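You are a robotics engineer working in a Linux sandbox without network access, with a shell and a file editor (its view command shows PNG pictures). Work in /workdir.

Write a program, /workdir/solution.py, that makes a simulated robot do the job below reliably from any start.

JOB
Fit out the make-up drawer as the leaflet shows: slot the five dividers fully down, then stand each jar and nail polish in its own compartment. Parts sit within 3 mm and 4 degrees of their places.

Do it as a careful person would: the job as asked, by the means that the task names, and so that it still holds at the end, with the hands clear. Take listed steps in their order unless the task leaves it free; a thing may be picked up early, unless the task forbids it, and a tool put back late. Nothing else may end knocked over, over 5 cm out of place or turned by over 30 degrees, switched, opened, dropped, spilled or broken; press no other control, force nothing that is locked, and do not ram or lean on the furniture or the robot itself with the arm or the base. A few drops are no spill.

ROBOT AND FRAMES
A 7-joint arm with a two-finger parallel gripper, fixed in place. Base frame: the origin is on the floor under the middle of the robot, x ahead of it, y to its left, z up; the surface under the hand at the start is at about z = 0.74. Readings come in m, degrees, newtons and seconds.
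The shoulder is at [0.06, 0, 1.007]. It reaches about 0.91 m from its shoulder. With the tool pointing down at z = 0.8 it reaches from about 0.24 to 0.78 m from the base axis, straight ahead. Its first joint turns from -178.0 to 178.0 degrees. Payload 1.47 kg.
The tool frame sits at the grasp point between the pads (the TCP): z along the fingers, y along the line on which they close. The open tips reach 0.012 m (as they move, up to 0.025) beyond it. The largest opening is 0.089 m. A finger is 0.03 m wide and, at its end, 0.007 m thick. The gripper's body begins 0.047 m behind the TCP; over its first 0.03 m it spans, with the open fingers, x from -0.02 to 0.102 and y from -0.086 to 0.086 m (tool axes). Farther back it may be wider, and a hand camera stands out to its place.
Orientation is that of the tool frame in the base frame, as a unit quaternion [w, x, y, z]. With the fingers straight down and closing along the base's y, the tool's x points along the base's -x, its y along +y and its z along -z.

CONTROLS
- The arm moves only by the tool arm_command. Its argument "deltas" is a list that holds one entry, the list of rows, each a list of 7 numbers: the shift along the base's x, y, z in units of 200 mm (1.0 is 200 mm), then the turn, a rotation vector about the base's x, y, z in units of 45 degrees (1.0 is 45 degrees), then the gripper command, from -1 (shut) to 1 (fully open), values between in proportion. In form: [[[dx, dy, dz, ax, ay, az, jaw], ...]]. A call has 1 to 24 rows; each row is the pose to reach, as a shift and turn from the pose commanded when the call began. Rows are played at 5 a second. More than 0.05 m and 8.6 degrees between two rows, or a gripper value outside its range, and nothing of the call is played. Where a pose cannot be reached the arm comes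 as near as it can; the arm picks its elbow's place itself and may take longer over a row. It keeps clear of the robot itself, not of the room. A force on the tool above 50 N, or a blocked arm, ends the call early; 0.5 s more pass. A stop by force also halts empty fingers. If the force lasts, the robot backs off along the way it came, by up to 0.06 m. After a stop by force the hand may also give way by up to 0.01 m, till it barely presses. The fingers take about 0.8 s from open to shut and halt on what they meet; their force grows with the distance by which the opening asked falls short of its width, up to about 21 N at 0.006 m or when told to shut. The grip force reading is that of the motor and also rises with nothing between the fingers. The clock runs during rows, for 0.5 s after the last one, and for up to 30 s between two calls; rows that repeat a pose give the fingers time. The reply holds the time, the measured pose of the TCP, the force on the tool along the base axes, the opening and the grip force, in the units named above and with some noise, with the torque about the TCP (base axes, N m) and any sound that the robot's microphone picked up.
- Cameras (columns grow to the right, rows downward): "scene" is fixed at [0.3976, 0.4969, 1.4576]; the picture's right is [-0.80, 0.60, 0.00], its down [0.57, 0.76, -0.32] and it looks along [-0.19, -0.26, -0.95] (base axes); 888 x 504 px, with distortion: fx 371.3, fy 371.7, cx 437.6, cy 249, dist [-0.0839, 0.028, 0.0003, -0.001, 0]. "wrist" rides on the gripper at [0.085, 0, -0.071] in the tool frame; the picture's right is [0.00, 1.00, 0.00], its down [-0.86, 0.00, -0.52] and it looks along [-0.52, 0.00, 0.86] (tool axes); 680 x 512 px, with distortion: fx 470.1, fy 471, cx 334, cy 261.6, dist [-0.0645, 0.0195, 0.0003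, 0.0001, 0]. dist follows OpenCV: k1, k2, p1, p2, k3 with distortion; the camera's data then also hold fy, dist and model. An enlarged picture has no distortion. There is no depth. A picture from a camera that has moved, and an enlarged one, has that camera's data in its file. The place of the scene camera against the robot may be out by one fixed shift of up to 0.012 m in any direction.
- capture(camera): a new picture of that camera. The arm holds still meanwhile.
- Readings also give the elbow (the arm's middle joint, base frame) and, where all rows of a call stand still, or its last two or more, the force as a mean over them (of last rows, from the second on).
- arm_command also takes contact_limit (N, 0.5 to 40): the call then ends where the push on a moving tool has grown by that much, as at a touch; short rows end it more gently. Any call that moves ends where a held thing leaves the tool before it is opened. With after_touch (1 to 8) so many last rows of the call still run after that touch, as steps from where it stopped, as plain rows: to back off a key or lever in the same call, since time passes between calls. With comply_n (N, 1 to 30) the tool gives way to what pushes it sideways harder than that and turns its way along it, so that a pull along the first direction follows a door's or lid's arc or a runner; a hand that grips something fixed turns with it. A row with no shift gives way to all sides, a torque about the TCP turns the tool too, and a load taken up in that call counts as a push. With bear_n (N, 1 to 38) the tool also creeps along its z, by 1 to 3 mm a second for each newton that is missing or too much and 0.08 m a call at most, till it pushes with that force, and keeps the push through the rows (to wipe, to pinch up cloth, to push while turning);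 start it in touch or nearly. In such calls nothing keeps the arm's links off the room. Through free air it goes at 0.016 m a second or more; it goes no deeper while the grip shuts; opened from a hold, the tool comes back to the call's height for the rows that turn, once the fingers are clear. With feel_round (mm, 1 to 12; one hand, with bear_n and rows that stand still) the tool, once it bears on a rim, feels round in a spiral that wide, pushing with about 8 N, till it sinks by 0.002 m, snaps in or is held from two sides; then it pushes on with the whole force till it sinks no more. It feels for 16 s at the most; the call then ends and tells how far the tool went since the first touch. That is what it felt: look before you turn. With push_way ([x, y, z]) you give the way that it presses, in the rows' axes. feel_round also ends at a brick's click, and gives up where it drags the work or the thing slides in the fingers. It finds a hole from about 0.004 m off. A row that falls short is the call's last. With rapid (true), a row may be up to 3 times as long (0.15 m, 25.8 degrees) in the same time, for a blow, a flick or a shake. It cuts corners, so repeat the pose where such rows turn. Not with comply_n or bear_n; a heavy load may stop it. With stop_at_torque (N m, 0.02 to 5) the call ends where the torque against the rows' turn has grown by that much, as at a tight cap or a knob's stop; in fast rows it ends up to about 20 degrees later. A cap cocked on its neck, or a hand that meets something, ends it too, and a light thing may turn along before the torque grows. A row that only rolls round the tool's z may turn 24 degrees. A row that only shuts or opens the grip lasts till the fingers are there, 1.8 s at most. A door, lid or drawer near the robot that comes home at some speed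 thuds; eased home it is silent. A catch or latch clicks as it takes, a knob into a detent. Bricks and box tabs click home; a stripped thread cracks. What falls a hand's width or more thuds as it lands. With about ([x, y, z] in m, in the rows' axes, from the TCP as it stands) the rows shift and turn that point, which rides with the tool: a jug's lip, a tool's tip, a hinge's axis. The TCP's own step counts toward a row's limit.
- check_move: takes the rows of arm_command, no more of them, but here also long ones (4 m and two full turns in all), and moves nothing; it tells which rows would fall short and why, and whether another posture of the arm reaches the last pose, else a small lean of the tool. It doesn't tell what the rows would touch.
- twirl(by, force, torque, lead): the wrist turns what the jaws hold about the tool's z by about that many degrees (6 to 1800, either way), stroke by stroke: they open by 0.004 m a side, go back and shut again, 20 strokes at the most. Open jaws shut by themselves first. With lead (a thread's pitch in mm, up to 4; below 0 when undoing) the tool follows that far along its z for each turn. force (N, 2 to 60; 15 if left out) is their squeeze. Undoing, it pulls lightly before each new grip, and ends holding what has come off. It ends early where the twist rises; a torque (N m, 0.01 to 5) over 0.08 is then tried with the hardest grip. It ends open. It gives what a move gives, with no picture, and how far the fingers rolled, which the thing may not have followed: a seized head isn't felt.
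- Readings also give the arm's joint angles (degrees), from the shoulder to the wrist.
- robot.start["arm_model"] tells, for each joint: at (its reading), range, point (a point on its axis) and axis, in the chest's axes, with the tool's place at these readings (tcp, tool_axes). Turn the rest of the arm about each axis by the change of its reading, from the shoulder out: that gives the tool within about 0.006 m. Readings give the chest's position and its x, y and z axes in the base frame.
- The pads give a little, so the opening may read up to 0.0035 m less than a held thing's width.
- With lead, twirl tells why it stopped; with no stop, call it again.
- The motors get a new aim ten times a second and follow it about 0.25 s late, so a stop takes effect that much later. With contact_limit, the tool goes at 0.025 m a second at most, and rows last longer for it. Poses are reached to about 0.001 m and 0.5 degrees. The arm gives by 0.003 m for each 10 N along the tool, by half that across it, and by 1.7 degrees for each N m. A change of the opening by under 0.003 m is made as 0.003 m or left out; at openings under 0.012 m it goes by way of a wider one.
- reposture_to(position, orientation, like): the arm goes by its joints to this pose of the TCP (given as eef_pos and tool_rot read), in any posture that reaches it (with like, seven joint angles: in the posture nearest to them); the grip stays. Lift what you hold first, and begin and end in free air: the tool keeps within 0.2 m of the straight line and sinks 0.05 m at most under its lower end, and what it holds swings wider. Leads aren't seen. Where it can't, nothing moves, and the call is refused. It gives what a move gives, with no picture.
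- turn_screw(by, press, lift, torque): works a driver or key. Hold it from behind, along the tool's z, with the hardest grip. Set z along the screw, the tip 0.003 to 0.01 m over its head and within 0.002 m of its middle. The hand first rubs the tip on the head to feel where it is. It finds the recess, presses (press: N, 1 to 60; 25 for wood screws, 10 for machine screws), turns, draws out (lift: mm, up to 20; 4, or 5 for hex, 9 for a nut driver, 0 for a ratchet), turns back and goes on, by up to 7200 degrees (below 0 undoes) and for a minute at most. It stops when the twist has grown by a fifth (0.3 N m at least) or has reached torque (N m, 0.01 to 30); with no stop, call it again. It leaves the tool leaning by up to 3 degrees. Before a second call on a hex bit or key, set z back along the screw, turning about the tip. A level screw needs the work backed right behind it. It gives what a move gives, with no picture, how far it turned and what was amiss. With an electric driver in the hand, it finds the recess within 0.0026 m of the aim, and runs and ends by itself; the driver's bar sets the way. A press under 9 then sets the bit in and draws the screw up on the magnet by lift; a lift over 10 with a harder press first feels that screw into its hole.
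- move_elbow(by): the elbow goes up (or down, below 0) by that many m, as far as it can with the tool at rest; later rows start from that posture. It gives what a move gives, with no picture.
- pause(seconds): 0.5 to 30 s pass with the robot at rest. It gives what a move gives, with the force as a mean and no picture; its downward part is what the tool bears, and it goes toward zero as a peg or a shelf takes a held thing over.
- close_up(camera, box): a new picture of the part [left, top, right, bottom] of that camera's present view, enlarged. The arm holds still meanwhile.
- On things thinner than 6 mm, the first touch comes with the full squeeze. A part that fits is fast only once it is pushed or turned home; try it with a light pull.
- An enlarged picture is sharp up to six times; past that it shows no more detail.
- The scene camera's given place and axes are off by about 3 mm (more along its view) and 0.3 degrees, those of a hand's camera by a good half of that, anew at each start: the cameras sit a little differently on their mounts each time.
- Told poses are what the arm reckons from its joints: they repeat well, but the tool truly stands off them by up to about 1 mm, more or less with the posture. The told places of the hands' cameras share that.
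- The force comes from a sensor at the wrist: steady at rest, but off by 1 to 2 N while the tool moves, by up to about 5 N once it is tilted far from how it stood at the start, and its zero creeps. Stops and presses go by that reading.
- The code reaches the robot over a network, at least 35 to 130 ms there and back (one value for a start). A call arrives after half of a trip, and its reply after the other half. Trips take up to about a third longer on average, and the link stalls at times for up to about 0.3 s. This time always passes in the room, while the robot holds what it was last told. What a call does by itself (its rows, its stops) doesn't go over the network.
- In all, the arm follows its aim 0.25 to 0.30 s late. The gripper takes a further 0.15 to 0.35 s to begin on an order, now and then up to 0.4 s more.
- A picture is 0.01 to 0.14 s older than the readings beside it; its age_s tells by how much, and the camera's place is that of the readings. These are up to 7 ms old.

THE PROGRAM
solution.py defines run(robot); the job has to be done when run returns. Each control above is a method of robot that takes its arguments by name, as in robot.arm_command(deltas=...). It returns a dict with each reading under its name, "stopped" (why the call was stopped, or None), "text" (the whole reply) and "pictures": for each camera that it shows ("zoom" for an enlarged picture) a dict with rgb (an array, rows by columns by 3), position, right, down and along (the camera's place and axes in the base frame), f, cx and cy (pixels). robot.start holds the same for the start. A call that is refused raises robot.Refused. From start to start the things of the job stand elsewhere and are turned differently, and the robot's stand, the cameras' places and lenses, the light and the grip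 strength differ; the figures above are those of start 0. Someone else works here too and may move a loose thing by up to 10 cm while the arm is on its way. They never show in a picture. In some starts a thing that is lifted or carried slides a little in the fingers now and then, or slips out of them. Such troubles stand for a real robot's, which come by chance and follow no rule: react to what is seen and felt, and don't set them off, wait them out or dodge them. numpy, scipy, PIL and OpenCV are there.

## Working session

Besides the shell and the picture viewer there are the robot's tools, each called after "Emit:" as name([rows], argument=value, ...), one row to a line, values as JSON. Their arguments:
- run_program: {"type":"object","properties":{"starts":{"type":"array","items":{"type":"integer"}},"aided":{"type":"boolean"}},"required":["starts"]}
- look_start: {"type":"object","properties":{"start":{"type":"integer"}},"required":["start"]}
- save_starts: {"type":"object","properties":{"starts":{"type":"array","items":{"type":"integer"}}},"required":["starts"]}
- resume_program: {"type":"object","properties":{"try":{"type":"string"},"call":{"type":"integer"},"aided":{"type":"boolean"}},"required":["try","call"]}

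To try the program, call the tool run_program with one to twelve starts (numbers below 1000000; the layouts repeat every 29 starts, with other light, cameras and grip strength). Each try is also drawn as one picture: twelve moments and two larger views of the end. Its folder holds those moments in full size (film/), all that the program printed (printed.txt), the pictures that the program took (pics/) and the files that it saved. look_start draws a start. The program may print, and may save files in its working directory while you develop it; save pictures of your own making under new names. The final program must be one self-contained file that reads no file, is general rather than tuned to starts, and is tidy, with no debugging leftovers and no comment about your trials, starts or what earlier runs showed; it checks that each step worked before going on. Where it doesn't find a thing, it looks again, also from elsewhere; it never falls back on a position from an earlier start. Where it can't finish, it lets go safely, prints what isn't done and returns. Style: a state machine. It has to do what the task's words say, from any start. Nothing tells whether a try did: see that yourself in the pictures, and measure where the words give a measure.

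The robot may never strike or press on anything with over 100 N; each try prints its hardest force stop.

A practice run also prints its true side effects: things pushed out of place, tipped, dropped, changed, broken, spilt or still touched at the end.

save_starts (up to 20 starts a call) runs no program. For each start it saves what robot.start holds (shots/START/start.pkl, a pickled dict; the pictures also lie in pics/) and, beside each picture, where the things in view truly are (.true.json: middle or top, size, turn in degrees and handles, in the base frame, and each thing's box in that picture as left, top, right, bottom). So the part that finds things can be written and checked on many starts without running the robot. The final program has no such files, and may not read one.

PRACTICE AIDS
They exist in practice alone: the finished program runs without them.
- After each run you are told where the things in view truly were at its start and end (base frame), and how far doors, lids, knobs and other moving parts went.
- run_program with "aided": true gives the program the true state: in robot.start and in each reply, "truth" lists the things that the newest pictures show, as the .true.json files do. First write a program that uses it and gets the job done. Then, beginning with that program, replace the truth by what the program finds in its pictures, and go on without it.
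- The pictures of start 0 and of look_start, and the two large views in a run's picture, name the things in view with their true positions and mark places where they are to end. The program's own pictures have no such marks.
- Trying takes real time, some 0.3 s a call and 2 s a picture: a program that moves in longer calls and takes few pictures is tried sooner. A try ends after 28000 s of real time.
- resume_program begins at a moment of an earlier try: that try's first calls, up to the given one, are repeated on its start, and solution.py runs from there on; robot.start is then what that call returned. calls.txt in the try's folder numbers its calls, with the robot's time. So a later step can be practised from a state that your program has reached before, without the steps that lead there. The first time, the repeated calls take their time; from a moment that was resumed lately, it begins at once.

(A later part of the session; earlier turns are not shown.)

```bash
cd /workdir; cat dev/src/p3_find.py dev/src/p4_arm.py
```

```text
# ---------------------------------------------------------------- finding jars and nail polishes

FREE = (0.03, 0.03, 0.03, 40 * DEG, 40 * DEG, 0.1 * DEG)
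STANDING = (0.02, 0.02, 0.00005, 0.02 * DEG, 0.02 * DEG, 0.02 * DEG)
LYING = (0.00005, 0.005, 0.005, 8 * DEG, 0.02 * DEG, 0.02 * DEG)


def blob_rays(view, item):
    """Rays to the patches of the item's colour that are about as large as it is."""
    mask = ((view.likeness(item.colour) > 0.5) & (view.hidden == 0)).astype(np.uint8)
    mask = cv2.morphologyEx(mask, cv2.MORPH_OPEN, np.ones((3, 3), np.uint8))
    _, _, stats, centres = cv2.connectedComponentsWithStats(mask)
    _, height, radius = item.cylinders[0]
    rays = []
    for area, centre in sorted(zip(stats[1:, 4], centres[1:]), key=lambda blob: -blob[0])[:12]:
        scale = np.linalg.norm(view.on_level(centre, BOARD_Z + height / 2) - view.eye) / view.f
        if 0.25 < area * scale ** 2 / (2 * radius * height) < 3:
            rays.append(view.rays(centre))
    return rays


def item_seeds(views, item):
    """Points where the middle of the item may be: where rays cross, or meet its height."""
    lines = [(view.eye, ray) for view in views for ray in blob_rays(view, item)]
    crossings = []
    for (a, way_a), (b, way_b) in combinations(lines, 2):
        if np.linalg.norm(a - b) > 0.05 and way_a @ way_b < 0.985:
            s, t = np.linalg.lstsq(np.column_stack([way_a, -way_b]), b - a, rcond=None)[0]
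            p, q = a + s * way_a, b + t * way_b
            if np.linalg.norm(p - q) < 0.018 and TABLE_Z < p[2] < TABLE_Z + 0.13:
                crossings.append((np.linalg.norm(p - q), (p + q) / 2))
    z = BOARD_Z + item.cylinders[0][1] / 2
    points = [point for _, point in sorted(crossings, key=lambda c: c[0])]
    points += [eye + ray * (z - eye[2]) / ray[2] for eye, ray in lines if ray[2] < -0.2]
    seeds = []
    for point in points:
        if all(np.linalg.norm(point - seed) > 0.025 for seed in seeds):
            seeds.append(point)
    return seeds


def groove_contrast(views, pose):
    """How much a jar stands out along the line where the groove under its lid should be."""
    contrasts = [0.0]
    for view in views:
        eye = apply(invert(pose), view.eye)
        arc = [0.0245 * heading(np.arctan2(eye[1], eye[0]) + angle) for angle in np.linspace(-0.8, 0.8, 17)]
        heights = GROOVE_Z + np.linspace(-0.005, 0.005, 21)
        pixels = view.project(apply(pose, np.add(arc, UP * heights[:, None, None])))
        seen = view.shows(pixels).all(0)
        if np.hypot(*eye[:2]) > 0.35 * abs(eye[2]) and seen.sum() > 5:
            shade = np.log(view.sample(view.rgb, pixels)[:, seen] + 12)
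            before, after = shade[4:-4] - shade[:-8], shade[4:-4] - shade[8:]
            line = np.where(before * after > 0, np.minimum(abs(before), abs(after)), 0).max(2)
            contrasts.append(np.median(line, axis=1).max())
    return max(contrasts)


def right_way_up(views, item):
    """The item's pose, turned end for end if it is a jar whose groove says so."""
    if item.kind != 'jar':
        return item.pose
    flipped = item.pose @ make_pose(UP * item.cylinders[0][1]) @ UPSIDE_DOWN
    return max(item.pose, flipped, key=lambda pose: groove_contrast(views, pose) + 0.02 * pose[2, 2])


def locate_item(views, item, others, wanted):
    """Fit the item to the views in every likely posture, at places that are wanted; return the best fit."""
    half = item.cylinders[0][1] / 2
    lying = [heading(k * np.pi / 4) for k in range(4 if item.kind == 'jar' else 8)]
    leaning = [heading(k * np.pi / 4) + 0.8 * UP for k in range(8)]
    postures = [np.eye(3)] + [axes_from(UP, axis) for axis in lying + leaning]
    seeds = [seed for seed in item_seeds(views, item) if wanted(seed)]
    guesses = [] if item.pose is None else [item.pose]
    guesses += [make_pose(seed - axes[:, 2] * half, axes) for axes in postures for seed in seeds[:5]]
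    best = Fit(item.pose)
    for guess in guesses:
        fit = fit_thing(views, item.at(guess), FREE, others, reaches=(14, 8, 4, 3))
        if fit.count > 25 and TABLE_Z < item.at(fit.pose).middle[2] < TABLE_Z + 0.13:
            best = max(best, fit, key=lambda f: f.count * f.support ** 2)
        if best.support > 0.85:
            break
    return replace(best, pose=right_way_up(views, item.at(best.pose))) if best.support else best


def grounded(item, grounds):
    """The item's pose, stood or laid exactly on the ground if it nearly is; else its x points upward."""
    middle, axis, tilt = item.middle, item.pose[:3, 2], tilt_of(item.pose)
    _, length, radius = item.cylinders[0]
    height = cast(middle, -UP[None], grounds, OTHER)[1][0]
    if tilt < 8 * DEG and abs(height - length / 2) < 0.006:
        return make_pose(middle - UP * height)
    if abs(tilt - np.pi / 2) < 9 * DEG and abs(height - radius) < 0.005:
        middle, axis = middle + UP * (radius - height), unit(axis * (1, 1, 0))
    return make_pose(middle - axis * length / 2, axes_from(UP, axis))


def refit_item(views, item, others):
    """Fit an item that may have slid a little, but has kept its posture."""
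    if tilt_of(item.pose) > 2 * DEG:
        return fit_thing(views, item, LYING, others)
    outline = fit_thing(views, item, STANDING, others, (14, 8, 4, 2.5))
    rim = fit_thing(views, item.at(outline.pose), STANDING, others, (5, 3, 2.5), rim_marks)
    return replace(rim, support=(outline.support + rim.support) / 2) if outline.support > 0.15 else outline


# ---------------------------------------------------------------- finding a divider that has fallen

ANYWHERE = np.array([0.2, 0.2, 0.2, 2.0, 2.0, 2.0])
NEARBY = (0.004, 0.003, 0.003, 5 * DEG, 1.5 * DEG, 1.5 * DEG)


class Traces:
    """What a view shows of a stray divider: wood where the known things have none."""
    STEP = 3

    def __init__(self, view, things, board):
        grid = np.stack(np.meshgrid(*(np.arange(0, size, self.STEP) for size in view.size)), -1)
        rays = view.rays(grid)
        material, depth = (values.reshape(grid.shape[:2])
                           for values in cast(view.eye, rays.reshape(-1, 3), things, WHITE))
        beside = abs(apply(invert(board.pose), view.eye + rays * depth[..., None])[..., 1]) > BOARD_HALF[1] + 0.02
        known = cv2.dilate((np.isin(material, (WOOD, OTHER)) | beside).astype(np.uint8), np.ones((3, 3)))
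        wood = view.likeness(WOOD) > 0.5
        strays = grid[(wood & (view.hidden == 0))[::self.STEP, ::self.STEP] & (known == 0)]
        self.view, self.depth = view, cv2.erode(depth.astype(np.float32), np.ones((3, 3)))
        self.strays = np.random.default_rng(0).permutation(strays)[:max(len(strays) // 12, 40)]
        self.from_wood = cv2.distanceTransform((~wood & (view.hidden == 0)).astype(np.uint8), cv2.DIST_L2, 5)

    def misses(self, pose, half):
        """How many pixels the strays lie outside a plate, and the plate's visible points from any wood."""
        view, h = self.view, DIVIDER_HEIGHT / 2
        ends = view.project(apply(pose, [(-half, 0, -h), (half, 0, -h), (half, 0, h), (-half, 0, h)]))
        sides, offsets = np.roll(ends, -1, 0) - ends, self.strays[:, None] - ends
        share = np.clip((offsets * sides).sum(2) / ((sides * sides).sum(1) + 1e-6), 0, 1)
        apart = np.linalg.norm(offsets - share[..., None] * sides, axis=2).min(1)
        left = sides[:, 0] * offsets[..., 1] > sides[:, 1] * offsets[..., 0]
        outside = np.where(left.all(1) | ~left.any(1), 0, np.maximum(apart - 2.5, 0))
        points = apply(pose, face_points(half))
        pixels = view.project(points)
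        visible = view.sample(self.depth, pixels / self.STEP) > np.linalg.norm(points - view.eye, axis=1) - 0.004
        return np.concatenate([outside, view.sample(self.from_wood, pixels) * visible])


@lru_cache(maxsize=None)
def face_points(half):
    return np.array(list(product(np.linspace(-half, half, 12) * 0.99, (0,), (-0.0195, -0.007, 0.007, 0.0195))))


def trace_line(traces):
    """The middle of the traces and the direction along them, roughly; None if there are hardly any."""
    points = np.vstack([t.view.on_level(t.strays, BOARD_Z + 0.03) for t in traces])
    if len(points) < 20:
        return None
    pairs = np.random.default_rng(0).choice(points, (200, 2))
    bands = [(abs(local[:, 0]) < 0.14) & (abs(local[:, 1]) < 0.025) for local in (
        apply(invert(level_pose((a + b) / 2, np.arctan2(b[1] - a[1], b[0] - a[0]))), points) for a, b in pairs)]
    points = points[max(bands, key=np.sum)]
    x, y, _ = np.linalg.svd(points - points.mean(0), full_matrices=False)[2][0]
    return level_pose(points.mean(0), np.arctan2(y, x))


def notch_contrast(views, divider, pose):
    """How much a divider stands out along the lines where its notches should be."""
    way, slots = NOTCHES[divider]
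    points = np.array(list(product(slots, np.linspace(-0.008, 0.008, 33), (0,), np.linspace(0.007, 0.016, 4) * way)))
    points = apply(pose, np.column_stack([points[:, 0] + points[:, 1], points[:, 2:]])).reshape(-1, 4, 3)
    contrasts = []
    for view in views:
        pixels = view.project(points)
        shade = np.log(view.sample(view.rgb, pixels) + 12).reshape(len(slots), 33, 4, 3)
        before, after = shade[:, 10:-10] - shade[:, :-20], shade[:, 10:-10] - shade[:, 20:]
        line = np.where(before * after > 0, np.minimum(abs(before), abs(after)), 0).max(3)
        facing = abs(unit(view.eye - pose[:3, 3]) @ pose[:3, 1])
        contrasts.append(facing * np.median(line, axis=2).max(1).mean())
    return np.mean(contrasts)


def locate_divider(traces, kind, others):
    """Fit a divider to its traces in any posture, then to its edges; its notches tell which way up it is."""
    line, half, views = trace_line(traces), DIVIDER_LENGTH[kind] / 2, [t.view for t in traces]
    if line is None:
        return Fit(None)
    found = []
    for roll, shift in product(np.arange(0, 180, 45) * DEG, (-0.03, 0.03)):
        pose = nudge(line, (shift, 0, 0, roll, 0, 0))

        def misses(change):
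            return np.concatenate([t.misses(nudge(pose, change), half) for t in traces])
        for scale in (12, 2):
            pose = nudge(pose, solve(misses, np.full(6, 1e-3), ANYWHERE, scale)[0])
        found.append((np.log1p(misses(np.zeros(6)) ** 2 / 4).sum(), pose))
    fits = []
    for cost, pose in sorted(found, key=lambda f: f[0])[:4]:
        pose = max(pose, pose @ UPSIDE_DOWN, key=lambda p: notch_contrast(views, kind, p) + 0.02 * p[2, 2])
        fit = fit_thing(views, Body(divider_boxes(kind), pose), NEARBY, others, (7, 4, 2.5, 2))
        fits.append((fit.count * fit.support - cost / 2, fit))
    note('found', *[(round(c), round(k)) for (c, _), (k, _) in zip(sorted(found, key=lambda f: f[0]), fits)])
    return max(fits, key=lambda f: f[0])[1]


# ---------------------------------------------------------------- the leaflet

# The card's frame: in the middle of its foot, x to the right, y up along its face.
CARD = make_pose((0, 0, 0), turn((60 * DEG, 0, 0)))
CARD_HALF, CARD_HEIGHT = 0.213, 0.306
RULES_ACROSS = [((-0.2, y), (0.2, y)) for y in (0.010, 0.1416, 0.2735)]
RULES_UPWARD = [((x, 0.010), (x, 0.2735)) for x in (-0.2026, -0.1018, 0.2026)] + [
    ((0.0, 0.1416), (0.0, 0.2735)), ((0.1018, 0.1416), (0.1018, 0.2735)), ((0.0508, 0.010), (0.0508, 0.1416))]
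PLAN_MIDDLE, PLAN_SCALE = np.array([0.1265, 0.0717]), 0.429


def on_card(pose, points):
    points = np.asarray(points)
    return apply(pose @ CARD, np.concatenate([points, np.zeros_like(points[..., :1])], -1))


def seek_leaflet(view, guess):
    """Find the leaflet by the rules between its panels, in a view that has it upright."""
    light = -view.darkness
    ridges = [ramp(np.minimum(np.roll(light, 3, axis), np.roll(light, -3, axis)) - light, 0.015, 0.02)
              for axis in (0, 1)]
    lines = [np.vstack([np.linspace(a, b, 24) for a, b in rules]) for rules in (RULES_ACROSS, RULES_UPWARD)]
    pose, score = guess, 0.0
    for reach, yaw_reach, step, width in ((0.11, 14 * DEG, 0.004, 5), (0.008, 2 * DEG, 0.001, 2)):
        images = [cv2.dilate(cv2.blur(ridge, shape[::-1]), np.ones((width, width), np.uint8))
                  for ridge, shape in zip(ridges, ((1, 5), (5, 1)))]
        pose, score = search_level(view, pose, lambda p: [(i, on_card(p, x)) for i, x in zip(images, lines)],
                                   reach, np.linspace(-yaw_reach, yaw_reach, 21), step)
    return pose, score


def plan_corners(pose):
    return on_card(pose, PLAN_MIDDLE + corners((-0.08, -0.07), (0.08, 0.07)))


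def read_plan(view, pose):
    """The compartment that the leaflet's view from above gives to each colour, if all are legible."""
    disc = ring_points(tuple((0, radius) for radius in (0.003, 0.005, 0.007, 0.009)), 16)[:, :2]
    pixels = view.project(on_card(pose, PLAN_MIDDLE + PLAN_SCALE * np.array(COMPARTMENTS)[:, None] + disc))
    shares = np.array([view.sample(view.likeness(colour), pixels).mean(1) for colour, _ in ITEMS])
    rows, cells = linear_sum_assignment(-shares)
    note('plan shares', list(shares[rows, cells].round(2).tolist()), cells.tolist())
    if shares[rows, cells].min() < 0.15 or shares[rows, cells].mean() < 0.5:
        return None
    return {colour: COMPARTMENTS[cell] for (colour, _), cell in zip(ITEMS, cells)}

# ---------------------------------------------------------------- the hand and what is in its way

FULL_OPENING = 0.0887
CAMERA_PLACE = np.array([0.085, 0.0, -0.071])
CAMERA_WAY = unit([-0.52, 0.0, 0.86])
PAD_HALF, PAD_LENGTH = 0.0155, 0.038


def tip_reach(opening):
    """How far the finger tips lie beyond the TCP; the fingers ride on 55 mm links."""
    return np.sqrt(0.055 ** 2 - (0.0355 - (FULL_OPENING - opening) / 2) ** 2) - 0.030


def finger_boxes(opening):
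    """Pad and back rib of the finger on the tool's +y side."""
    y, tip = opening / 2, tip_reach(opening)
    return [((-PAD_HALF, y, tip - PAD_LENGTH), (PAD_HALF, y + 0.007, tip)),
            ((-0.012, y + 0.007, tip - 0.052), (0.012, y + 0.0135, tip - 0.008))]


@lru_cache(maxsize=None)
def hand_points(opening):
    """Points on the skin of the hand, in the tool's frame."""
    finger = np.vstack([box_skin(low, high, (0.007, 0.0036, 0.007)) for low, high in finger_boxes(opening)])
    joint = np.array([0, opening / 2 + 0.016, tip_reach(opening) - 0.044])
    knuckle = np.array([0, 0.055 + 0.385 * opening, -0.039 - 0.28 * opening])
    link = np.vstack([np.linspace(joint + (x, 0, 0), knuckle + (x / 2, 0, 0), 6) for x in (-0.015, 0, 0.015)]
                     + [np.linspace(knuckle, (0, 0.052, -0.090), 4)])
    camera = box_skin((-0.014, -0.014, -0.026), (0.014, 0.014, 0.002), 0.014)
    rest = [link, link * (1, -1, 1),
            box_skin((-0.024, -0.050, -0.075), (0.024, 0.050, -0.047), 0.009),
            box_skin((-0.034, -0.050, -0.160), (0.034, 0.050, -0.085), 0.025),
            box_skin((-0.057, -0.017, -0.122), (-0.034, 0.017, -0.080), 0.017),
            box_skin((-0.042, -0.048, -0.290), (0.042, 0.048, -0.185), 0.035),
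            np.linspace((0.035, 0, -0.117), (0.075, 0, -0.088), 4),
            apply(make_pose(CAMERA_PLACE, axes_from((1, 0, 0), CAMERA_WAY)), camera)]
    return np.vstack([finger, finger * (1, -1, 1), *rest])


def clearance(tool, opening, things):
    """The least distance of the hand from the things and from the table."""
    points = apply(tool, hand_points(round(opening, 3)))
    least = points[:, 2].min() - TABLE_Z
    for thing in things:
        if least > -0.003:
            least = min(least, thing.distance(points))
    return least


def camera_aim(target, distance, yaw, lean=0.0):
    """The tool pose that puts the target in the middle of the hand's picture.

    The camera stands on the side `yaw`; `lean` swings the fingers toward that side,
    and at 31 degrees the camera looks straight down."""
    axes = axes_from(heading(yaw), heading(yaw) * np.sin(lean) - UP * np.cos(lean))
    return make_pose(target - axes @ (CAMERA_WAY * distance + CAMERA_PLACE), axes)


# ---------------------------------------------------------------- the arm

class Trouble(Exception):
    """A step did not work."""


class Kinematics:
    """The arm's joints, for planning postures with the elbow up."""
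    SWING, EASY_SWING, BEND = 106.5 * DEG, 102 * DEG, (36 * DEG, 168 * DEG)  # to keep off the robot's body

    def __init__(self, start):
        model, chest = start['arm_model'], np.array(start['chest position'])
        self.rest = np.radians(model['at'])
        self.limits = np.radians(model['range']) + (4 * DEG, -4 * DEG)
        self.limits[0], self.limits[3] = (-self.SWING, self.SWING), self.BEND
        self.pivots, self.axes = np.array(model['point']) + chest, unit(model['axis'])
        self.tool = make_pose(np.array(model['tcp']) + chest, np.transpose(model['tool_axes']))
        self.shoulder = self.pivots[0]

    def forward(self, joints):
        frame, axes, pivots = np.eye(4), [], []
        for axis, pivot, angle in zip(self.axes, self.pivots, joints - self.rest):
            axes.append(frame[:3, :3] @ axis)
            pivots.append(apply(frame, pivot))
            spin = turn(axis * angle)
            frame = frame @ make_pose(pivot - spin @ pivot, spin)
        return frame @ self.tool, np.array(axes), np.array(pivots)

    def polar(self, pose):
        """A tool pose as azimuth, radius, height, spin about the tool and two parts of lean."""
        x, y = pose[:2, 3] - self.shoulder[:2]
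        azimuth = np.arctan2(y, x)
        axes = turn(-UP * azimuth) @ pose[:3, :3]
        lean = unit(np.cross(-UP, axes[:, 2])) * np.arccos(np.clip(-axes[2, 2], -1, 1))
        return np.array([azimuth, np.hypot(x, y), pose[2, 3], yaw_of(turn(-lean) @ axes), *lean[:2]])

    def from_polar(self, values):
        azimuth, radius, z, spin, *lean = values
        axes = turn(UP * azimuth) @ turn([*lean, 0]) @ axes_from(heading(spin), -UP)
        return make_pose(self.shoulder * (1, 1, 0) + radius * heading(azimuth) + z * UP, axes)

    def solve(self, pose):
        """Joint angles for a tool pose, or None if it is out of reach."""
        azimuth, _, _, spin, _, _ = self.polar(pose)
        joints = np.array([azimuth, 0.3, 0.0, 1.6, 0.0, 1.1, -spin])
        last = np.inf
        for count in range(40):
            tool, axes, pivots = self.forward(joints)
            error = np.concatenate([pose[:3, 3] - tool[:3, 3],
                                    0.3 * cv2.Rodrigues(pose[:3, :3] @ tool[:3, :3].T)[0][:, 0]])
            size = np.linalg.norm(error)
            if size < 3e-4:
                return joints
            if count > 6 and size > 0.97 * last:
                break
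            last = size
            jacobian = np.vstack([np.cross(axes, tool[:3, 3] - pivots).T, 0.3 * axes.T])
            jacobian[:, 2] = 0
            change = jacobian.T @ np.linalg.solve(jacobian @ jacobian.T + 1e-4 * np.eye(6), error)
            joints = np.clip(joints + change * min(1, 0.5 / abs(change).max()), *self.limits.T)
        return None

    def reaches(self, *poses, swing=EASY_SWING):
        return all(joints is not None and abs(joints[0]) <= swing for joints in map(self.solve, poses))


class Arm:
    """Moves, grips and pictures. `aim` is the pose that was commanded last."""
    TRAVEL_Z = 0.93

    def __init__(self, robot):
        self.robot, self.reading = robot, robot.start
        self.kinematics = Kinematics(robot.start)
        self.aim = self.pose
        self.asked = 0.0 if robot.start['finger_force'] > 8 else self.opening
        self.mounting, self.gains = np.zeros(6), {}
        self.free_radius = 0.62

    @property
    def pose(self):
        w, x, y, z = self.reading['tool_rot']
        return make_pose(self.reading['eef_pos'], Rotation.from_quat([x, y, z, w]).as_matrix())

    @property
    def opening(self):
        return self.reading['gripper_width']

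    @property
    def holding(self):
        return self.asked == 0 and self.opening > 0.0015

    @property
    def wrench(self):
        return np.array([self.reading['force'], self.reading['torque']])

    def play(self, path, **options):
        """Go through the poses of a path. Returns why the arm stopped early, or None."""
        jaw = float(np.clip(2 * self.asked / FULL_OPENING - 1, -1, 1))
        for first in range(0, len(path), 20):
            part = path[first:first + 20]
            rows = [[*((pose[:3, 3] - self.aim[:3, 3]) / 0.2),
                     *(turn_vector(pose[:3, :3] @ self.aim[:3, :3].T) / (45 * DEG)), jaw] for pose in part]
            self.reading = self.robot.arm_command(deltas=[np.array(rows).tolist()], **options)
            self.aim = part[-1]
            if self.reading['stopped']:
                self.aim = self.pose
                return self.reading['stopped']
        return None

    def stands_at(self, pose):
        distance, angle = gap(self.pose, pose)
        return distance < 0.004 and angle < 2 * DEG

    def follow(self, path, **options):
        """Go through free air, and make sure of the arrival."""
        stop = self.play(path, **options)
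        if not stop and not self.stands_at(path[-1]):
            self.aim = self.pose
            if np.linalg.norm(self.wrench[0]) < 6:
                stop = self.play(self.line(path[-1], 0.02) + [path[-1]], **options)
        if stop or not self.stands_at(path[-1]):
            self.aim = self.pose
            raise Trouble(stop or 'the arm fell short')

    def line(self, goal, step):
        distance, angle = gap(self.aim, goal)
        count = int(np.ceil(max(distance / step, angle / min(7 * DEG, 6 * step), 1)))
        spin = turn_vector(goal[:3, :3] @ self.aim[:3, :3].T)
        return [make_pose(self.aim[:3, 3] + (goal[:3, 3] - self.aim[:3, 3]) * share,
                          turn(spin * share) @ self.aim[:3, :3])
                for share in np.arange(1, count + 1) / count]

    def move(self, goal, step=0.025, **options):
        """Go straight to a pose through free air."""
        if max(gap(self.aim, goal)) > 1e-4:
            self.follow(self.line(goal, step) + [goal], **options)

    def approach(self, goal):
        """Go straight to a pose among other things, where a touch is a trouble."""
        self.move(goal, 0.01, contact_limit=8)

    def settle(self, goal):
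        """Go slowly to a pose and stand there for a steady reading of the force."""
        stop = self.play(self.line(goal, 0.003) + [goal] * 2)
        if stop:
            raise Trouble(stop)

    def true_up(self, goal):
        """Go to a pose, then take out what the arm misses it by."""
        self.approach(goal)
        self.aim = self.pose
        self.settle(goal)

    def feel(self, goal, limit, step=0.003):
        """Go straight to a pose, but stop at a touch. Returns True if it touched."""
        stop = self.play(self.line(goal, step) + [goal], contact_limit=limit)
        if stop and 'left the tool' in stop:
            raise Trouble(stop)
        return bool(stop)

    def swing(self, goal):
        """Go round the shoulder, keeping the last joint within its range."""
        a, b = self.kinematics.polar(self.aim), self.kinematics.polar(goal)
        b[0] = a[0] + wrap(b[0] - a[0])
        fine = [self.kinematics.from_polar(a + (b - a) * share) for share in np.linspace(0, 1, 41)]
        distance, angle = np.array([gap(p, q) for p, q in zip(fine, fine[1:])]).max(0) * 40
        count = int(np.ceil(1.4 * max(distance / 0.035, angle / (8 * DEG), 0.5)))
        eased = np.arange(1, count + 1) / count
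        eased -= 0.39 * np.sin(2 * np.pi * eased) / (2 * np.pi)
        self.follow([self.kinematics.from_polar(a + (b - a) * share) for share in eased] + [goal])

    def raised(self, pose, z, radius=np.inf):
        """The pose lifted to a height, and drawn in to a radius or as far as reach demands."""
        lifted = shifted(pose, UP * max(0.0, z - pose[2, 3]))
        inward = unit(-pose[:3, 3] * (1, 1, 0))
        least = max(0.0, np.hypot(*pose[:2, 3]) - radius - max(0.0, lifted[2, 3] - self.TRAVEL_Z) / 2)
        options = (shifted(lifted, inward * (least + d)) for d in np.arange(0, 0.15, 0.01))
        return next((option for option in options if self.kinematics.solve(option) is not None), lifted)

    def can_work_at(self, tool, start):
        """Whether the hand can travel to `start`, close in to `tool` and lift from there."""
        return (self.kinematics.reaches(tool, start, shifted(tool, UP * 0.07))
                and self.kinematics.reaches(self.raised(start, self.TRAVEL_Z, self.free_radius)))

    def travel(self, goal, height=TRAVEL_Z):
        """Take the hand to a pose by way of free air, with the elbow up."""
        above = self.raised(goal, height, self.free_radius)
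        joints = self.kinematics.solve(above)
        if joints is None:
            raise Trouble('a pose is out of reach')
        self.move(self.raised(self.aim, height), 0.035)
        self.move(self.raised(self.aim, height, self.free_radius), 0.035)
        x, y, z, w = Rotation.from_matrix(above[:3, :3]).as_quat().tolist()
        try:
            self.reading = self.robot.reposture_to(position=above[:3, 3].tolist(), orientation=[w, x, y, z],
                                                   like=np.degrees(joints).tolist())
        except self.robot.Refused:
            self.swing(above)
        if self.reading['stopped'] or not self.stands_at(above):
            self.aim = self.pose
            raise Trouble(self.reading['stopped'] or 'the arm fell short')
        self.aim = above
        self.move(self.raised(goal, height), 0.02)
        self.approach(goal)

    def carry(self, goal, z, overhang):
        """Take a held thing, which sticks out by `overhang`, to a pose by way of the height z."""
        self.move(self.raised(self.aim, z), 0.015)
        self.move(self.raised(self.aim, z, self.free_radius - overhang))
        self.swing(self.raised(goal, z, self.free_radius - overhang))
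        self.move(self.raised(goal, z))
        self.move(goal, 0.015)

    def grip(self, opening):
        if abs(opening - self.asked) > 1e-4:
            self.asked = opening
            self.play([self.aim])

    def view(self, camera='wrist'):
        picture = self.robot.capture(camera=camera)['pictures'][camera]
        view = View(picture, self.gains.setdefault(camera, white_balance(picture)))
        if camera == 'wrist':
            view.correct(self.mounting)
            for (low, high), side in product(finger_boxes(self.opening), (1, -1)):
                view.hide(apply(self.pose, corners(np.subtract(low, 0.001), np.add(high, 0.001)) * (1, side, 1)))
        return view

    def close_up(self, view, points):
        """An enlarged picture of the part of the hand's present view that holds some points."""
        pixels = np.clip(view.project(points) - View.BORDER, 0, np.array(view.size) - 2 * View.BORDER - 1)
        box = np.concatenate([pixels.min(0), pixels.max(0)]).astype(int).tolist()
        zoom = View(self.robot.close_up(camera='wrist', box=box)['pictures']['zoom'], self.gains['wrist'])
        zoom.pose = view.pose @ invert(view.told) @ zoom.told
        return zoom
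```

```bash
cd /workdir; cat dev/src/p5_plan.py dev/src/p6_slot.py
```

```text
# ---------------------------------------------------------------- planning how to take and set down

@dataclass
class Grasp:
    """The tool's pose in a part's frame, the width between the pads, and the clearance worth giving up for a better one."""
    tool: np.ndarray
    width: float
    dislike: float = 0.0


@dataclass
class Move:
    """An item's way to `target`. It is round, so one hold is two grasps: one there and one here."""
    taking: Grasp
    opening: float
    setting: Grasp
    target: np.ndarray
    final: bool
    slight: bool


RELEASE = 0.005
PITCHES = (0, 12, -12, 24, -24, -36, -45, 36, 45, -54, 54, -66, 66, -78, 78, -90, 90, -105, 105, 120, 135, 144)


def pad_grasp(anchor, width, pitch, inset, offset=0.0):
    """The pads meet the anchor point `inset` behind their tips and `offset` beside their middle."""
    axes = axes_from((np.cos(pitch), 0, np.sin(pitch)), (np.sin(pitch), 0, -np.cos(pitch)))
    return Grasp(make_pose(anchor - axes @ (offset, 0, tip_reach(width) - inset), axes), width)


def item_grasps(item, final):
    """Ways to hold an item, the most upright first. In the drawer it is held by its lid or cap."""
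    low, high, radius = item.cylinders[-1]
    pitches = np.array(PITCHES) * DEG
    if item.kind != 'jar':
        for pitch in pitches:
            inset = 0.008 if abs(pitch) < 30 * DEG else 0.005
            height = low + 0.005 + inset * abs(np.cos(pitch)) + PAD_HALF * abs(np.sin(pitch))
            yield pad_grasp(UP * height, 2 * radius, pitch, inset)
    elif final:
        for pitch, depth, offset in product(pitches[:3], (0.008, 0.005), (0, 0.0075, -0.0075, 0.011, -0.011)):
            yield pad_grasp(UP * (high - depth), 2 * radius, pitch, 0.005, offset)
    if not final:
        _, high, radius = item.cylinders[0]
        for inset, pitch in product((0.008, 0.003), pitches):
            yield pad_grasp(UP * high * (0.45 + 0.25 * np.cos(pitch)), 2 * radius, pitch, inset)
        _, length, radius = item.cylinders[-1]
        for depth in (radius + 0.004, 0.012, 0.007, 0.004):
            end_to_end = pad_grasp(UP * (radius - depth), length, 0.0, 0.0)
            yield Grasp(make_pose(UP * length / 2, turn((np.pi / 2, 0, 0))) @ end_to_end.tool, length)
        for pitch in pitches[abs(np.sin(pitches)) > 0.7]:
            yield pad_grasp(UP * (length - 0.003), 2 * radius, pitch, 0.002)


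def backed(tool, distance):
    return shifted(tool, -tool[:3, 2] * distance)


def stand_off(tool):
    """The pose from which the tool closes in along its fingers."""
    return backed(tool, -0.05 / tool[2, 2])


def spins(pose, grasp):
    """The grasp turned about the axis of an item at a pose, in all ways that keep the hand above it."""
    for angle in np.arange(0, 360, 15 if abs(pose[2, 2]) > 0.5 else 7.5) * DEG:
        spun = replace(grasp, tool=level_pose((0, 0, 0), angle) @ grasp.tool)
        axes = (pose @ spun.tool)[:3, :3]
        if axes[2, 2] < -np.cos(56 * DEG) and abs(axes[2, 1]) < 0.45:
            yield spun


class Planner:
    """Finds a grasp that suits both the place where an item is and a place where it can go.

    After failures it prefers other choices."""

    def __init__(self, arm, item, things, board, failures):
        self.arm, self.item, self.things, self.board = arm, item, things, board
        self.whims, self.boldness = np.random.default_rng(failures), min(failures, 3)
        self.clutter = Body(np.array([(0.38, -1, -0.01, 1, 1, 0.04, OTHER),
                                      (-1, -1, -0.01, -0.37, 1, 0.055, OTHER)]), board.pose)

    def room(self, tool, opening):
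        """Clearance; all but the fingers also stays over whatever may lie beyond the board's ends."""
        skin = hand_points(round(opening, 3))
        above = self.clutter.distance(apply(tool, skin[skin[:, 2] < -0.04]))
        return min(clearance(tool, opening, self.things), above)

    def strain(self, tool):
        """A small penalty for a turned wrist, a roll and leaning inward, in units of clearance."""
        values = self.arm.kinematics.polar(tool)
        whim = 0.0005 * self.boldness * self.whims.random()
        return 0.0003 * abs(values[3]) + 0.002 * values[5] + 0.015 * abs(tool[2, 1]) + whim

    def best(self, options, need):
        """Of options (room, dislike, tool, grasp), the best grasp with enough room and in reach."""
        for room, _, tool, grasp in sorted(options, key=lambda o: self.strain(o[2]) - o[0] + o[1]):
            if room >= need and self.arm.can_work_at(tool, stand_off(tool)):
                return grasp
        return None

    def taking(self, grasp, need):
        """The grasp's best turn at the item, and the widest opening that there is room for."""
        for play in (0.022, 0.012, RELEASE):
            opening, spare, options = grasp.width + play, (play - RELEASE) / 8, []
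            for spun in spins(self.item.pose, grasp):
                tool = self.item.pose @ spun.tool
                room = min(0.01, self.room(tool, grasp.width))
                for distance in (0, 0.015, 0.03, 0.05):
                    if room >= need:
                        room = min(room, self.room(backed(tool, distance), opening) - spare)
                options.append((room, 0.0, tool, spun))
            spun = self.best(options, need)
            if spun:
                return spun, opening
        return None

    def setting(self, grasp, target, need, taken, stiffness):
        """The grasp's best turn at a target; `stiffness` weighs against turning the hand on the way."""
        options = []
        for spun in spins(target, grasp):
            tool = target @ spun.tool
            room = min(0.008, *(self.room(shifted(tool, UP * d), grasp.width + RELEASE) for d in (0, 0.012)))
            options.append((room, stiffness * gap(tool, self.item.pose @ taken.tool)[1], tool, spun))
        return self.best(options, need)

    def plan(self, targets, final, need):
        slight = final and gap(self.item.pose, targets[0])[0] < 0.012
        grasps = list(item_grasps(self.item, final))
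        shuffle = self.whims.random(len(grasps)) * (0 if final else 3 * self.boldness)
        for grasp in (grasps[k] for k in np.argsort(np.arange(len(grasps)) + shuffle)):
            if any(next(spins(target, grasp), None) for target in targets):
                taken = self.taking(grasp, need)
                for target in targets if taken else ():
                    setting = self.setting(grasp, target, need if final else 0.004, taken[0], 0.02 if slight else 0.0003)
                    if setting:
                        return Move(*taken, setting, target, final, slight)
        return None

    def free_spots(self):
        """Clear places on the board, the roomiest and nearest first."""
        rated = []
        for x, y in product(np.arange(-0.30, 0.301, 0.025), np.arange(-0.125, 0.126, 0.025)):
            spot = apply(self.board.pose, (x, y, 0))
            rim = (spot + UP * 0.035)[None]
            room = min(thing.distance(rim) for thing in self.things if thing is not self.board)
            if room > 0.055 and self.board.distance(rim) > 0.034 and 0.44 < np.hypot(*spot[:2]) < 0.66:
                effort = 0.1 * np.linalg.norm(spot - self.item.middle) + 0.3 * abs(np.hypot(*spot[:2]) - 0.52)
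                rated.append((effort - min(room, 0.09) + 0.02 * self.boldness * self.whims.random(), spot))
        spots = []
        for _, spot in sorted(rated, key=lambda r: r[0]):
            if all(np.linalg.norm(spot - other) > 0.06 for other in spots):
                spots.append(spot)
        return spots[:4]

    def lying_places(self, spots, standing):
        """Poses for the item on its side, top toward the robot, from which it can be stood up."""
        _, length, radius = self.item.cylinders[0]
        for swing, spot in product((45 * DEG, -45 * DEG, 0, 90 * DEG, -90 * DEG), spots):
            axis = -heading(np.arctan2(spot[1], spot[0]) + swing)
            pose = make_pose(spot + UP * radius - axis * length / 2, axes_from(UP, axis))
            if Planner(self.arm, self.item.at(pose), self.things, self.board, 0).plan(standing, False, 0.002):
                yield pose

    def is_blocked(self, place):
        return not any(self.setting(grasp, place, 0.0, grasp, 0.0) for grasp in item_grasps(self.item, True))

    def next_move(self, place):
        """Straight to its place; else upright onto a free spot; else laid there."""
        move = None
        if tilt_of(self.item.pose) < 2 * DEG:
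            move = self.plan([place], True, 0.0015) or self.plan([place], True, 0.0)
            if move or (self.item.pose[2, 3] < BOARD_Z + 0.002 and self.is_blocked(place)):
                return move
        spots = self.free_spots()
        standing = [make_pose(spot) for spot in spots]
        for need in (0.0015, 0.0, -0.002):
            move = (move or self.plan(standing, False, need)
                    or self.plan(list(islice(self.lying_places(spots, standing), 3)), False, need))
        return move


# ---------------------------------------------------------------- planning how to right a fallen divider

LEANS = np.array((0, 14, -14, 28, -28)) * DEG


@dataclass
class Meeting:
    """The open hand comes in to `entry` and shuts at `tool`. On the way between, it tips the divider up."""
    entry: np.ndarray
    tool: np.ndarray
    opening: float


@dataclass
class Rescue:
    """A fallen divider's way to `target`, where it stands or from where it can be stood up."""
    grasp: Grasp
    taking: Meeting
    setting: Meeting
    target: np.ndarray


def grasp_places(kind):
    """Places along a divider, leans toward its ends, and the hand's two ways round, with their dislike."""
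    places = np.linspace(-0.485, 0.485, 13) * DIVIDER_LENGTH[kind]
    for x, lean, spin in product(places, LEANS, EITHER_WAY):
        yield x, lean, spin, 0.04 * abs(x) + 0.006 * abs(lean)


def face_grasps(kind, bite):
    """Ways to hold a divider by its faces, so far below its upper edge."""
    for x, lean, spin, dislike in grasp_places(kind):
        grasp = pad_grasp(np.array([x, 0, DIVIDER_HEIGHT / 2 - bite]), DIVIDER_THICK, lean, 0.0)
        yield Grasp(grasp.tool @ spin, DIVIDER_THICK, dislike)


def edge_grasps(kind, inset):
    """Ways to pinch a divider across its height, from the side of its +y face."""
    for (x, lean, spin, dislike), roll in product(grasp_places(kind), (0, 20 * DEG, -20 * DEG)):
        width = DIVIDER_HEIGHT * np.cos(roll) + DIVIDER_THICK * abs(np.sin(roll))
        grasp = pad_grasp(np.array([x, 0, 0]), width, lean, inset + DIVIDER_HEIGHT / 2 * abs(np.sin(roll)))
        yield Grasp(make_pose(axes=turn((roll - np.pi / 2, 0, 0))) @ grasp.tool @ spin, width,
                    dislike + 0.004 * abs(roll))


def meetings(pose, grasp):
    """How the hand can come to a grasp of a divider at a pose. One that lies flat is tipped up on its far edge."""
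    if grasp.width > DIVIDER_THICK:
        yield from (Meeting(pose @ grasp.tool, pose @ grasp.tool, grasp.width + play) for play in (0.012, 0.006))
        return
    x, _, z = apply(grasp.tool, UP * tip_reach(grasp.width))
    edge, bite = make_pose(UP * DIVIDER_HEIGHT / 2), DIVIDER_HEIGHT / 2 - z
    for angle in np.array((0, 15, 28, 40) if abs(x) < 0.035 else (0, 15)) * DEG:
        tipped = pose @ invert(edge) @ make_pose(axes=turn((-np.sign(pose[2, 1]) * angle, 0, 0))) @ edge
        drop = apply(pose @ edge, (x, 0, -bite / 2 / np.cos(angle))) - apply(tipped @ edge, (x, 0, -bite / 2))
        opening = DIVIDER_THICK / np.cos(angle) + bite * np.tan(angle) + 0.008
        yield Meeting(shifted(tipped @ grasp.tool, drop), tipped @ grasp.tool, opening)


def corner_rests(kind):
    """Poses flat across a back corner of the drawer, the upper edge toward its inside, in its frame."""
    span = DIVIDER_LENGTH[kind] - 0.06
    for angle, side in product((45 * DEG, 32 * DEG, 58 * DEG), (-1, 1)):
        middle = np.add(INSIDE_HALF, WALL / 2) - span / 2 * heading(angle)[:2]
        inward = (-side * np.sin(angle), -np.cos(angle), 0)
        yield make_pose((side * middle[0], middle[1], WALL_TOP + DIVIDER_THICK / 2),
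                        axes_from(np.cross(UP, inward), inward))


class RescuePlanner(Planner):
    """Finds a way to stand a fallen divider up, to lay it where that can be done, or to push it free."""
    DEEP, SHALLOW, STROKE = 0.017, 0.010, 0.04

    def open_room(self, meeting, grasp):
        """The clearance of a meeting; none if the hand would lie too flat."""
        room = 0.006 if meeting.tool[2, 2] < -np.cos(56 * DEG) else -1.0
        stages = [(backed(meeting.entry, distance), meeting.opening) for distance in (0, 0.015, 0.03, 0.05)]
        for tool, opening in stages + [(meeting.tool, meeting.opening), (meeting.tool, grasp.width)]:
            if room >= 0:
                room = min(room, self.room(tool, opening))
        return room

    def options(self, poses, grasps, need):
        """The grasps at these poses that have room and are in reach, the best first, with how to meet them."""
        rated = []
        for pose, grasp in product(poses, grasps):
            for meeting in meetings(pose, grasp):
                room = self.open_room(meeting, grasp)
                if room >= need:
                    rated.append((grasp.dislike + 0.2 * self.strain(meeting.tool) - room / 2, pose, grasp, meeting))
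                    break
        for _, pose, grasp, meeting in sorted(rated, key=lambda r: r[0]):
            if self.arm.can_work_at(meeting.tool, stand_off(meeting.entry)):
                yield pose, grasp, meeting

    def way(self, pose, grasps, targets, need):
        targets = [target @ spin for target, spin in product(targets, EITHER_WAY)]
        for _, grasp, taking in self.options([pose], grasps, need):
            for target, _, setting in self.options(targets, [grasp], 0.002):
                return Rescue(grasp, taking, setting, target)
        return None

    def stands(self, kind):
        """Free places between the rack's blocks where a divider can stand."""
        face = box_skin((-DIVIDER_LENGTH[kind] / 2, 0, -0.01), (DIVIDER_LENGTH[kind] / 2, 0, 0.02), 0.01)
        poses = (self.board.pose @ shifted(rack_pose(x), (-0.017, y, 0)) for (_, x), y in product(RACK[::-1], (0, -0.03)))
        others = [thing for thing in self.things if thing is not self.board]
        return list(islice((pose for pose in poses if min(thing.distance(apply(pose, face)) for thing in others) > 0.03), 2))

    def next_rescue(self, kind, drawer):
        """By its upper edge to a stand; else across its height, or by its lower edge, to a rest."""
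        pose, stands = self.item.pose if self.item.pose[2, 1] > 0 else self.item.pose @ HALF_TURN, self.stands(kind)
        middles = [grasp for grasp in face_grasps(kind, self.DEEP) if grasp.dislike < 0.0001]
        rests = [rest for rest in drawer.pose @ list(corner_rests(kind)) if self.way(rest, middles, stands, 0.002)]
        for need, bite, inset in ((0.002, self.DEEP, 0.005), (0.001, self.SHALLOW, 0.003), (0.0003, self.SHALLOW, 0.001)):
            ways = [(pose, face_grasps(kind, bite), stands), (pose, edge_grasps(kind, inset), rests),
                    (pose @ UPSIDE_DOWN, face_grasps(kind, bite), rests)]
            first = max(0, self.boldness - 1)
            for way in ways[first:] + ways[:first]:
                rescue = self.way(*way, need)
                if rescue:
                    return rescue
        return None

    def freeing_push(self, kind):
        """A push on one end, so that the other end comes to stick out."""
        pose, half, touches = self.item.pose, DIVIDER_LENGTH[kind] / 2, []
        for side, z, aside in product((-1, 1), np.linspace(-0.018, 0.018, 5), (0, -0.005, 0.005)):
            way = unit(-side * pose[:3, 0] * (1, 1, 0))
            ahead = apply(pose, (-side * half, 0, 0)) + way * np.linspace(0.01, self.STROKE, 7)[:, None]
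            if (abs(apply(invert(self.board.pose), ahead[-1])[1]) < BOARD_HALF[1] + 0.02
                    and min(thing.distance(ahead) for thing in self.things) > -0.002):
                touch = apply(pose, (side * half, 0, z)) + np.cross(UP, way) * aside
                touch[2] = max(touch[2] - 0.004, BOARD_Z + 0.0015)
                touches.append((touch, way, 0.1 * abs(z) + 0.3 * abs(aside) + 0.004 * way @ unit(touch)))
        return self.push(touches)

    def push(self, touches):
        """Where the shut fingers begin and end the best of some pushes (point, direction, dislike)."""
        rated = []
        for (touch, way, dislike), lean, spin in product(touches, LEANS, np.arange(4) * np.pi / 2):
            tool = pad_grasp(np.zeros(3), 0.0, lean, 0.0).tool @ level_pose((0, 0, 0), spin)
            run_up = 0.008 + (PAD_HALF if abs(np.cos(spin)) > 0.5 else 0.009)
            tool = make_pose(touch - way * run_up, axes_from(way, UP)) @ tool
            path = [shifted(tool, way * distance) for distance in np.linspace(0, self.STROKE + 0.008, 4)]
            room = min(0.004, *(self.room(stage, 0.0) for stage in path))
            if room > 0.0005 and clearance(tool, 0.0, [self.item]) > 0.001:
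                dislike += 0.01 * abs(lean) + 0.002 * abs(np.sin(spin)) + self.strain(tool) - room
                rated.append((dislike, tool, path[-1]))
        for _, start, end in sorted(rated, key=lambda r: r[0]):
            if self.arm.can_work_at(end, shifted(start, UP * 0.06)):
                return start, end
        return None


# ---------------------------------------------------------------- feeling a divider into its slots

HOVER = 0.09


def dead_band(value, width):
    return np.sign(value) * np.maximum(abs(value) - width, 0)


class Slotting:
    """Lowers a held divider in short steps, giving way to side forces and backing off from snags."""
    NEAR_SEAT, MOST_SNAGS = 0.022, 22

    def __init__(self, arm, hold, seat, length):
        self.arm, self.grasp, self.seat, self.half = arm, invert(hold), seat, length / 2
        self.height, self.drag, self.sweep, self.zero = HOVER - 0.002, 0.0, 0.0007, None

    @property
    def tool(self):
        return shifted(self.seat @ self.grasp, UP * self.height)

    def sense(self, rise):
        """Rise or sink, then read force and torque at the middle of the divider's lower edge."""
        self.height += rise
        self.arm.settle(self.tool)
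        force, torque = (self.arm.wrench - self.zero) @ self.seat[:3, :3]
        torque += np.cross(self.grasp[:3, 3] + UP * DIVIDER_HEIGHT / 2, force)
        note('h', self.height * 1e3, force.round(1), torque.round(2))
        return force, torque

    def comply(self, force, torque):
        give = np.clip(0.0003 * dead_band(force[:2], 0.5), -0.0012, 0.0012)
        self.seat = nudge(self.seat, [*give, 0, 0, 0, 0.0003 * dead_band(torque[2], 0.05) / self.half ** 2])

    def way_round(self, push, twist):
        """The step that a touch asks for, as a shift along and across the divider and a turn."""
        # The arm gives slantwise, so a flat touch by itself pushes the tool toward the shoulder.
        slant = 0.25 * unit(self.seat[:3, 3] * (1, 1, 0)) @ self.seat[:3, :2]
        along, across = 0.0008 * np.sign(dead_band(push[:2] + push[2] * slant, max(0.45, 0.35 * push[2])))
        spin = np.sign(dead_band(twist[2] - twist[1] * slant[1], 0.5 * self.half))
        away = np.sign(dead_band(twist[1], 0.06))
        if self.height > LINER_TOP + 0.003 and away:
            along, spin = away * (0.0008 if along * away > 0 else 0.0015), 0
        return np.array([along, across * (0.7 if spin else 1), 0, 0, 0, 0.0004 * spin / self.half])

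    def clear_snag(self, force, torque):
        """Lift a little. Drag on the way up means that it is wedged; else the push tells where to go."""
        eased, eased_torque = self.sense(0.003)
        self.drag, push = max(0.0, -eased[2]), force - eased
        if self.drag > 0.6:
            mean_torque = (torque + eased_torque) / 2
            self.comply((force + eased) / 2, mean_torque)
            change = [0, 0, 0, 0, 0.5 * DEG * np.sign(dead_band(mean_torque[1], 0.04)), 0]
        else:
            change = self.way_round(push, torque - eased_torque)
            if not change.any() and push[2] > 1.8:
                change[1], self.sweep = self.sweep, -self.sweep - 0.0007 * np.sign(self.sweep)
            elif not change.any():
                self.drag = push[2]
        note('SNAG', self.drag, np.array(change))
        self.seat = nudge(self.seat, change)
        self.arm.settle(self.tool)

    def lower(self):
        """Go down to the floor. Returns how far over its seat the divider seems to have stopped."""
        self.arm.true_up(self.tool)
        self.zero, snags, first = self.arm.wrench, 0, self.seat
        while self.height > -0.012 and snags < self.MOST_SNAGS and gap(self.seat, first)[0] < 0.008:
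            force, torque = self.sense(-0.0025 if self.height > self.NEAR_SEAT else -0.0035)
            if self.height > self.NEAR_SEAT and force[2] > self.drag + 0.9:
                snags += 1
                self.clear_snag(force, torque)
            elif force[2] > 7:
                self.height = self.arm.pose[2, 3] - (self.seat @ self.grasp)[2, 3]
                self.arm.settle(self.tool)
                note('seated', self.height * 1e3, snags, (invert(first) @ self.seat)[:3, 3] * 1e3)
                return self.height
            else:
                self.comply(force, torque)
        raise Trouble('the divider does not go in')
```

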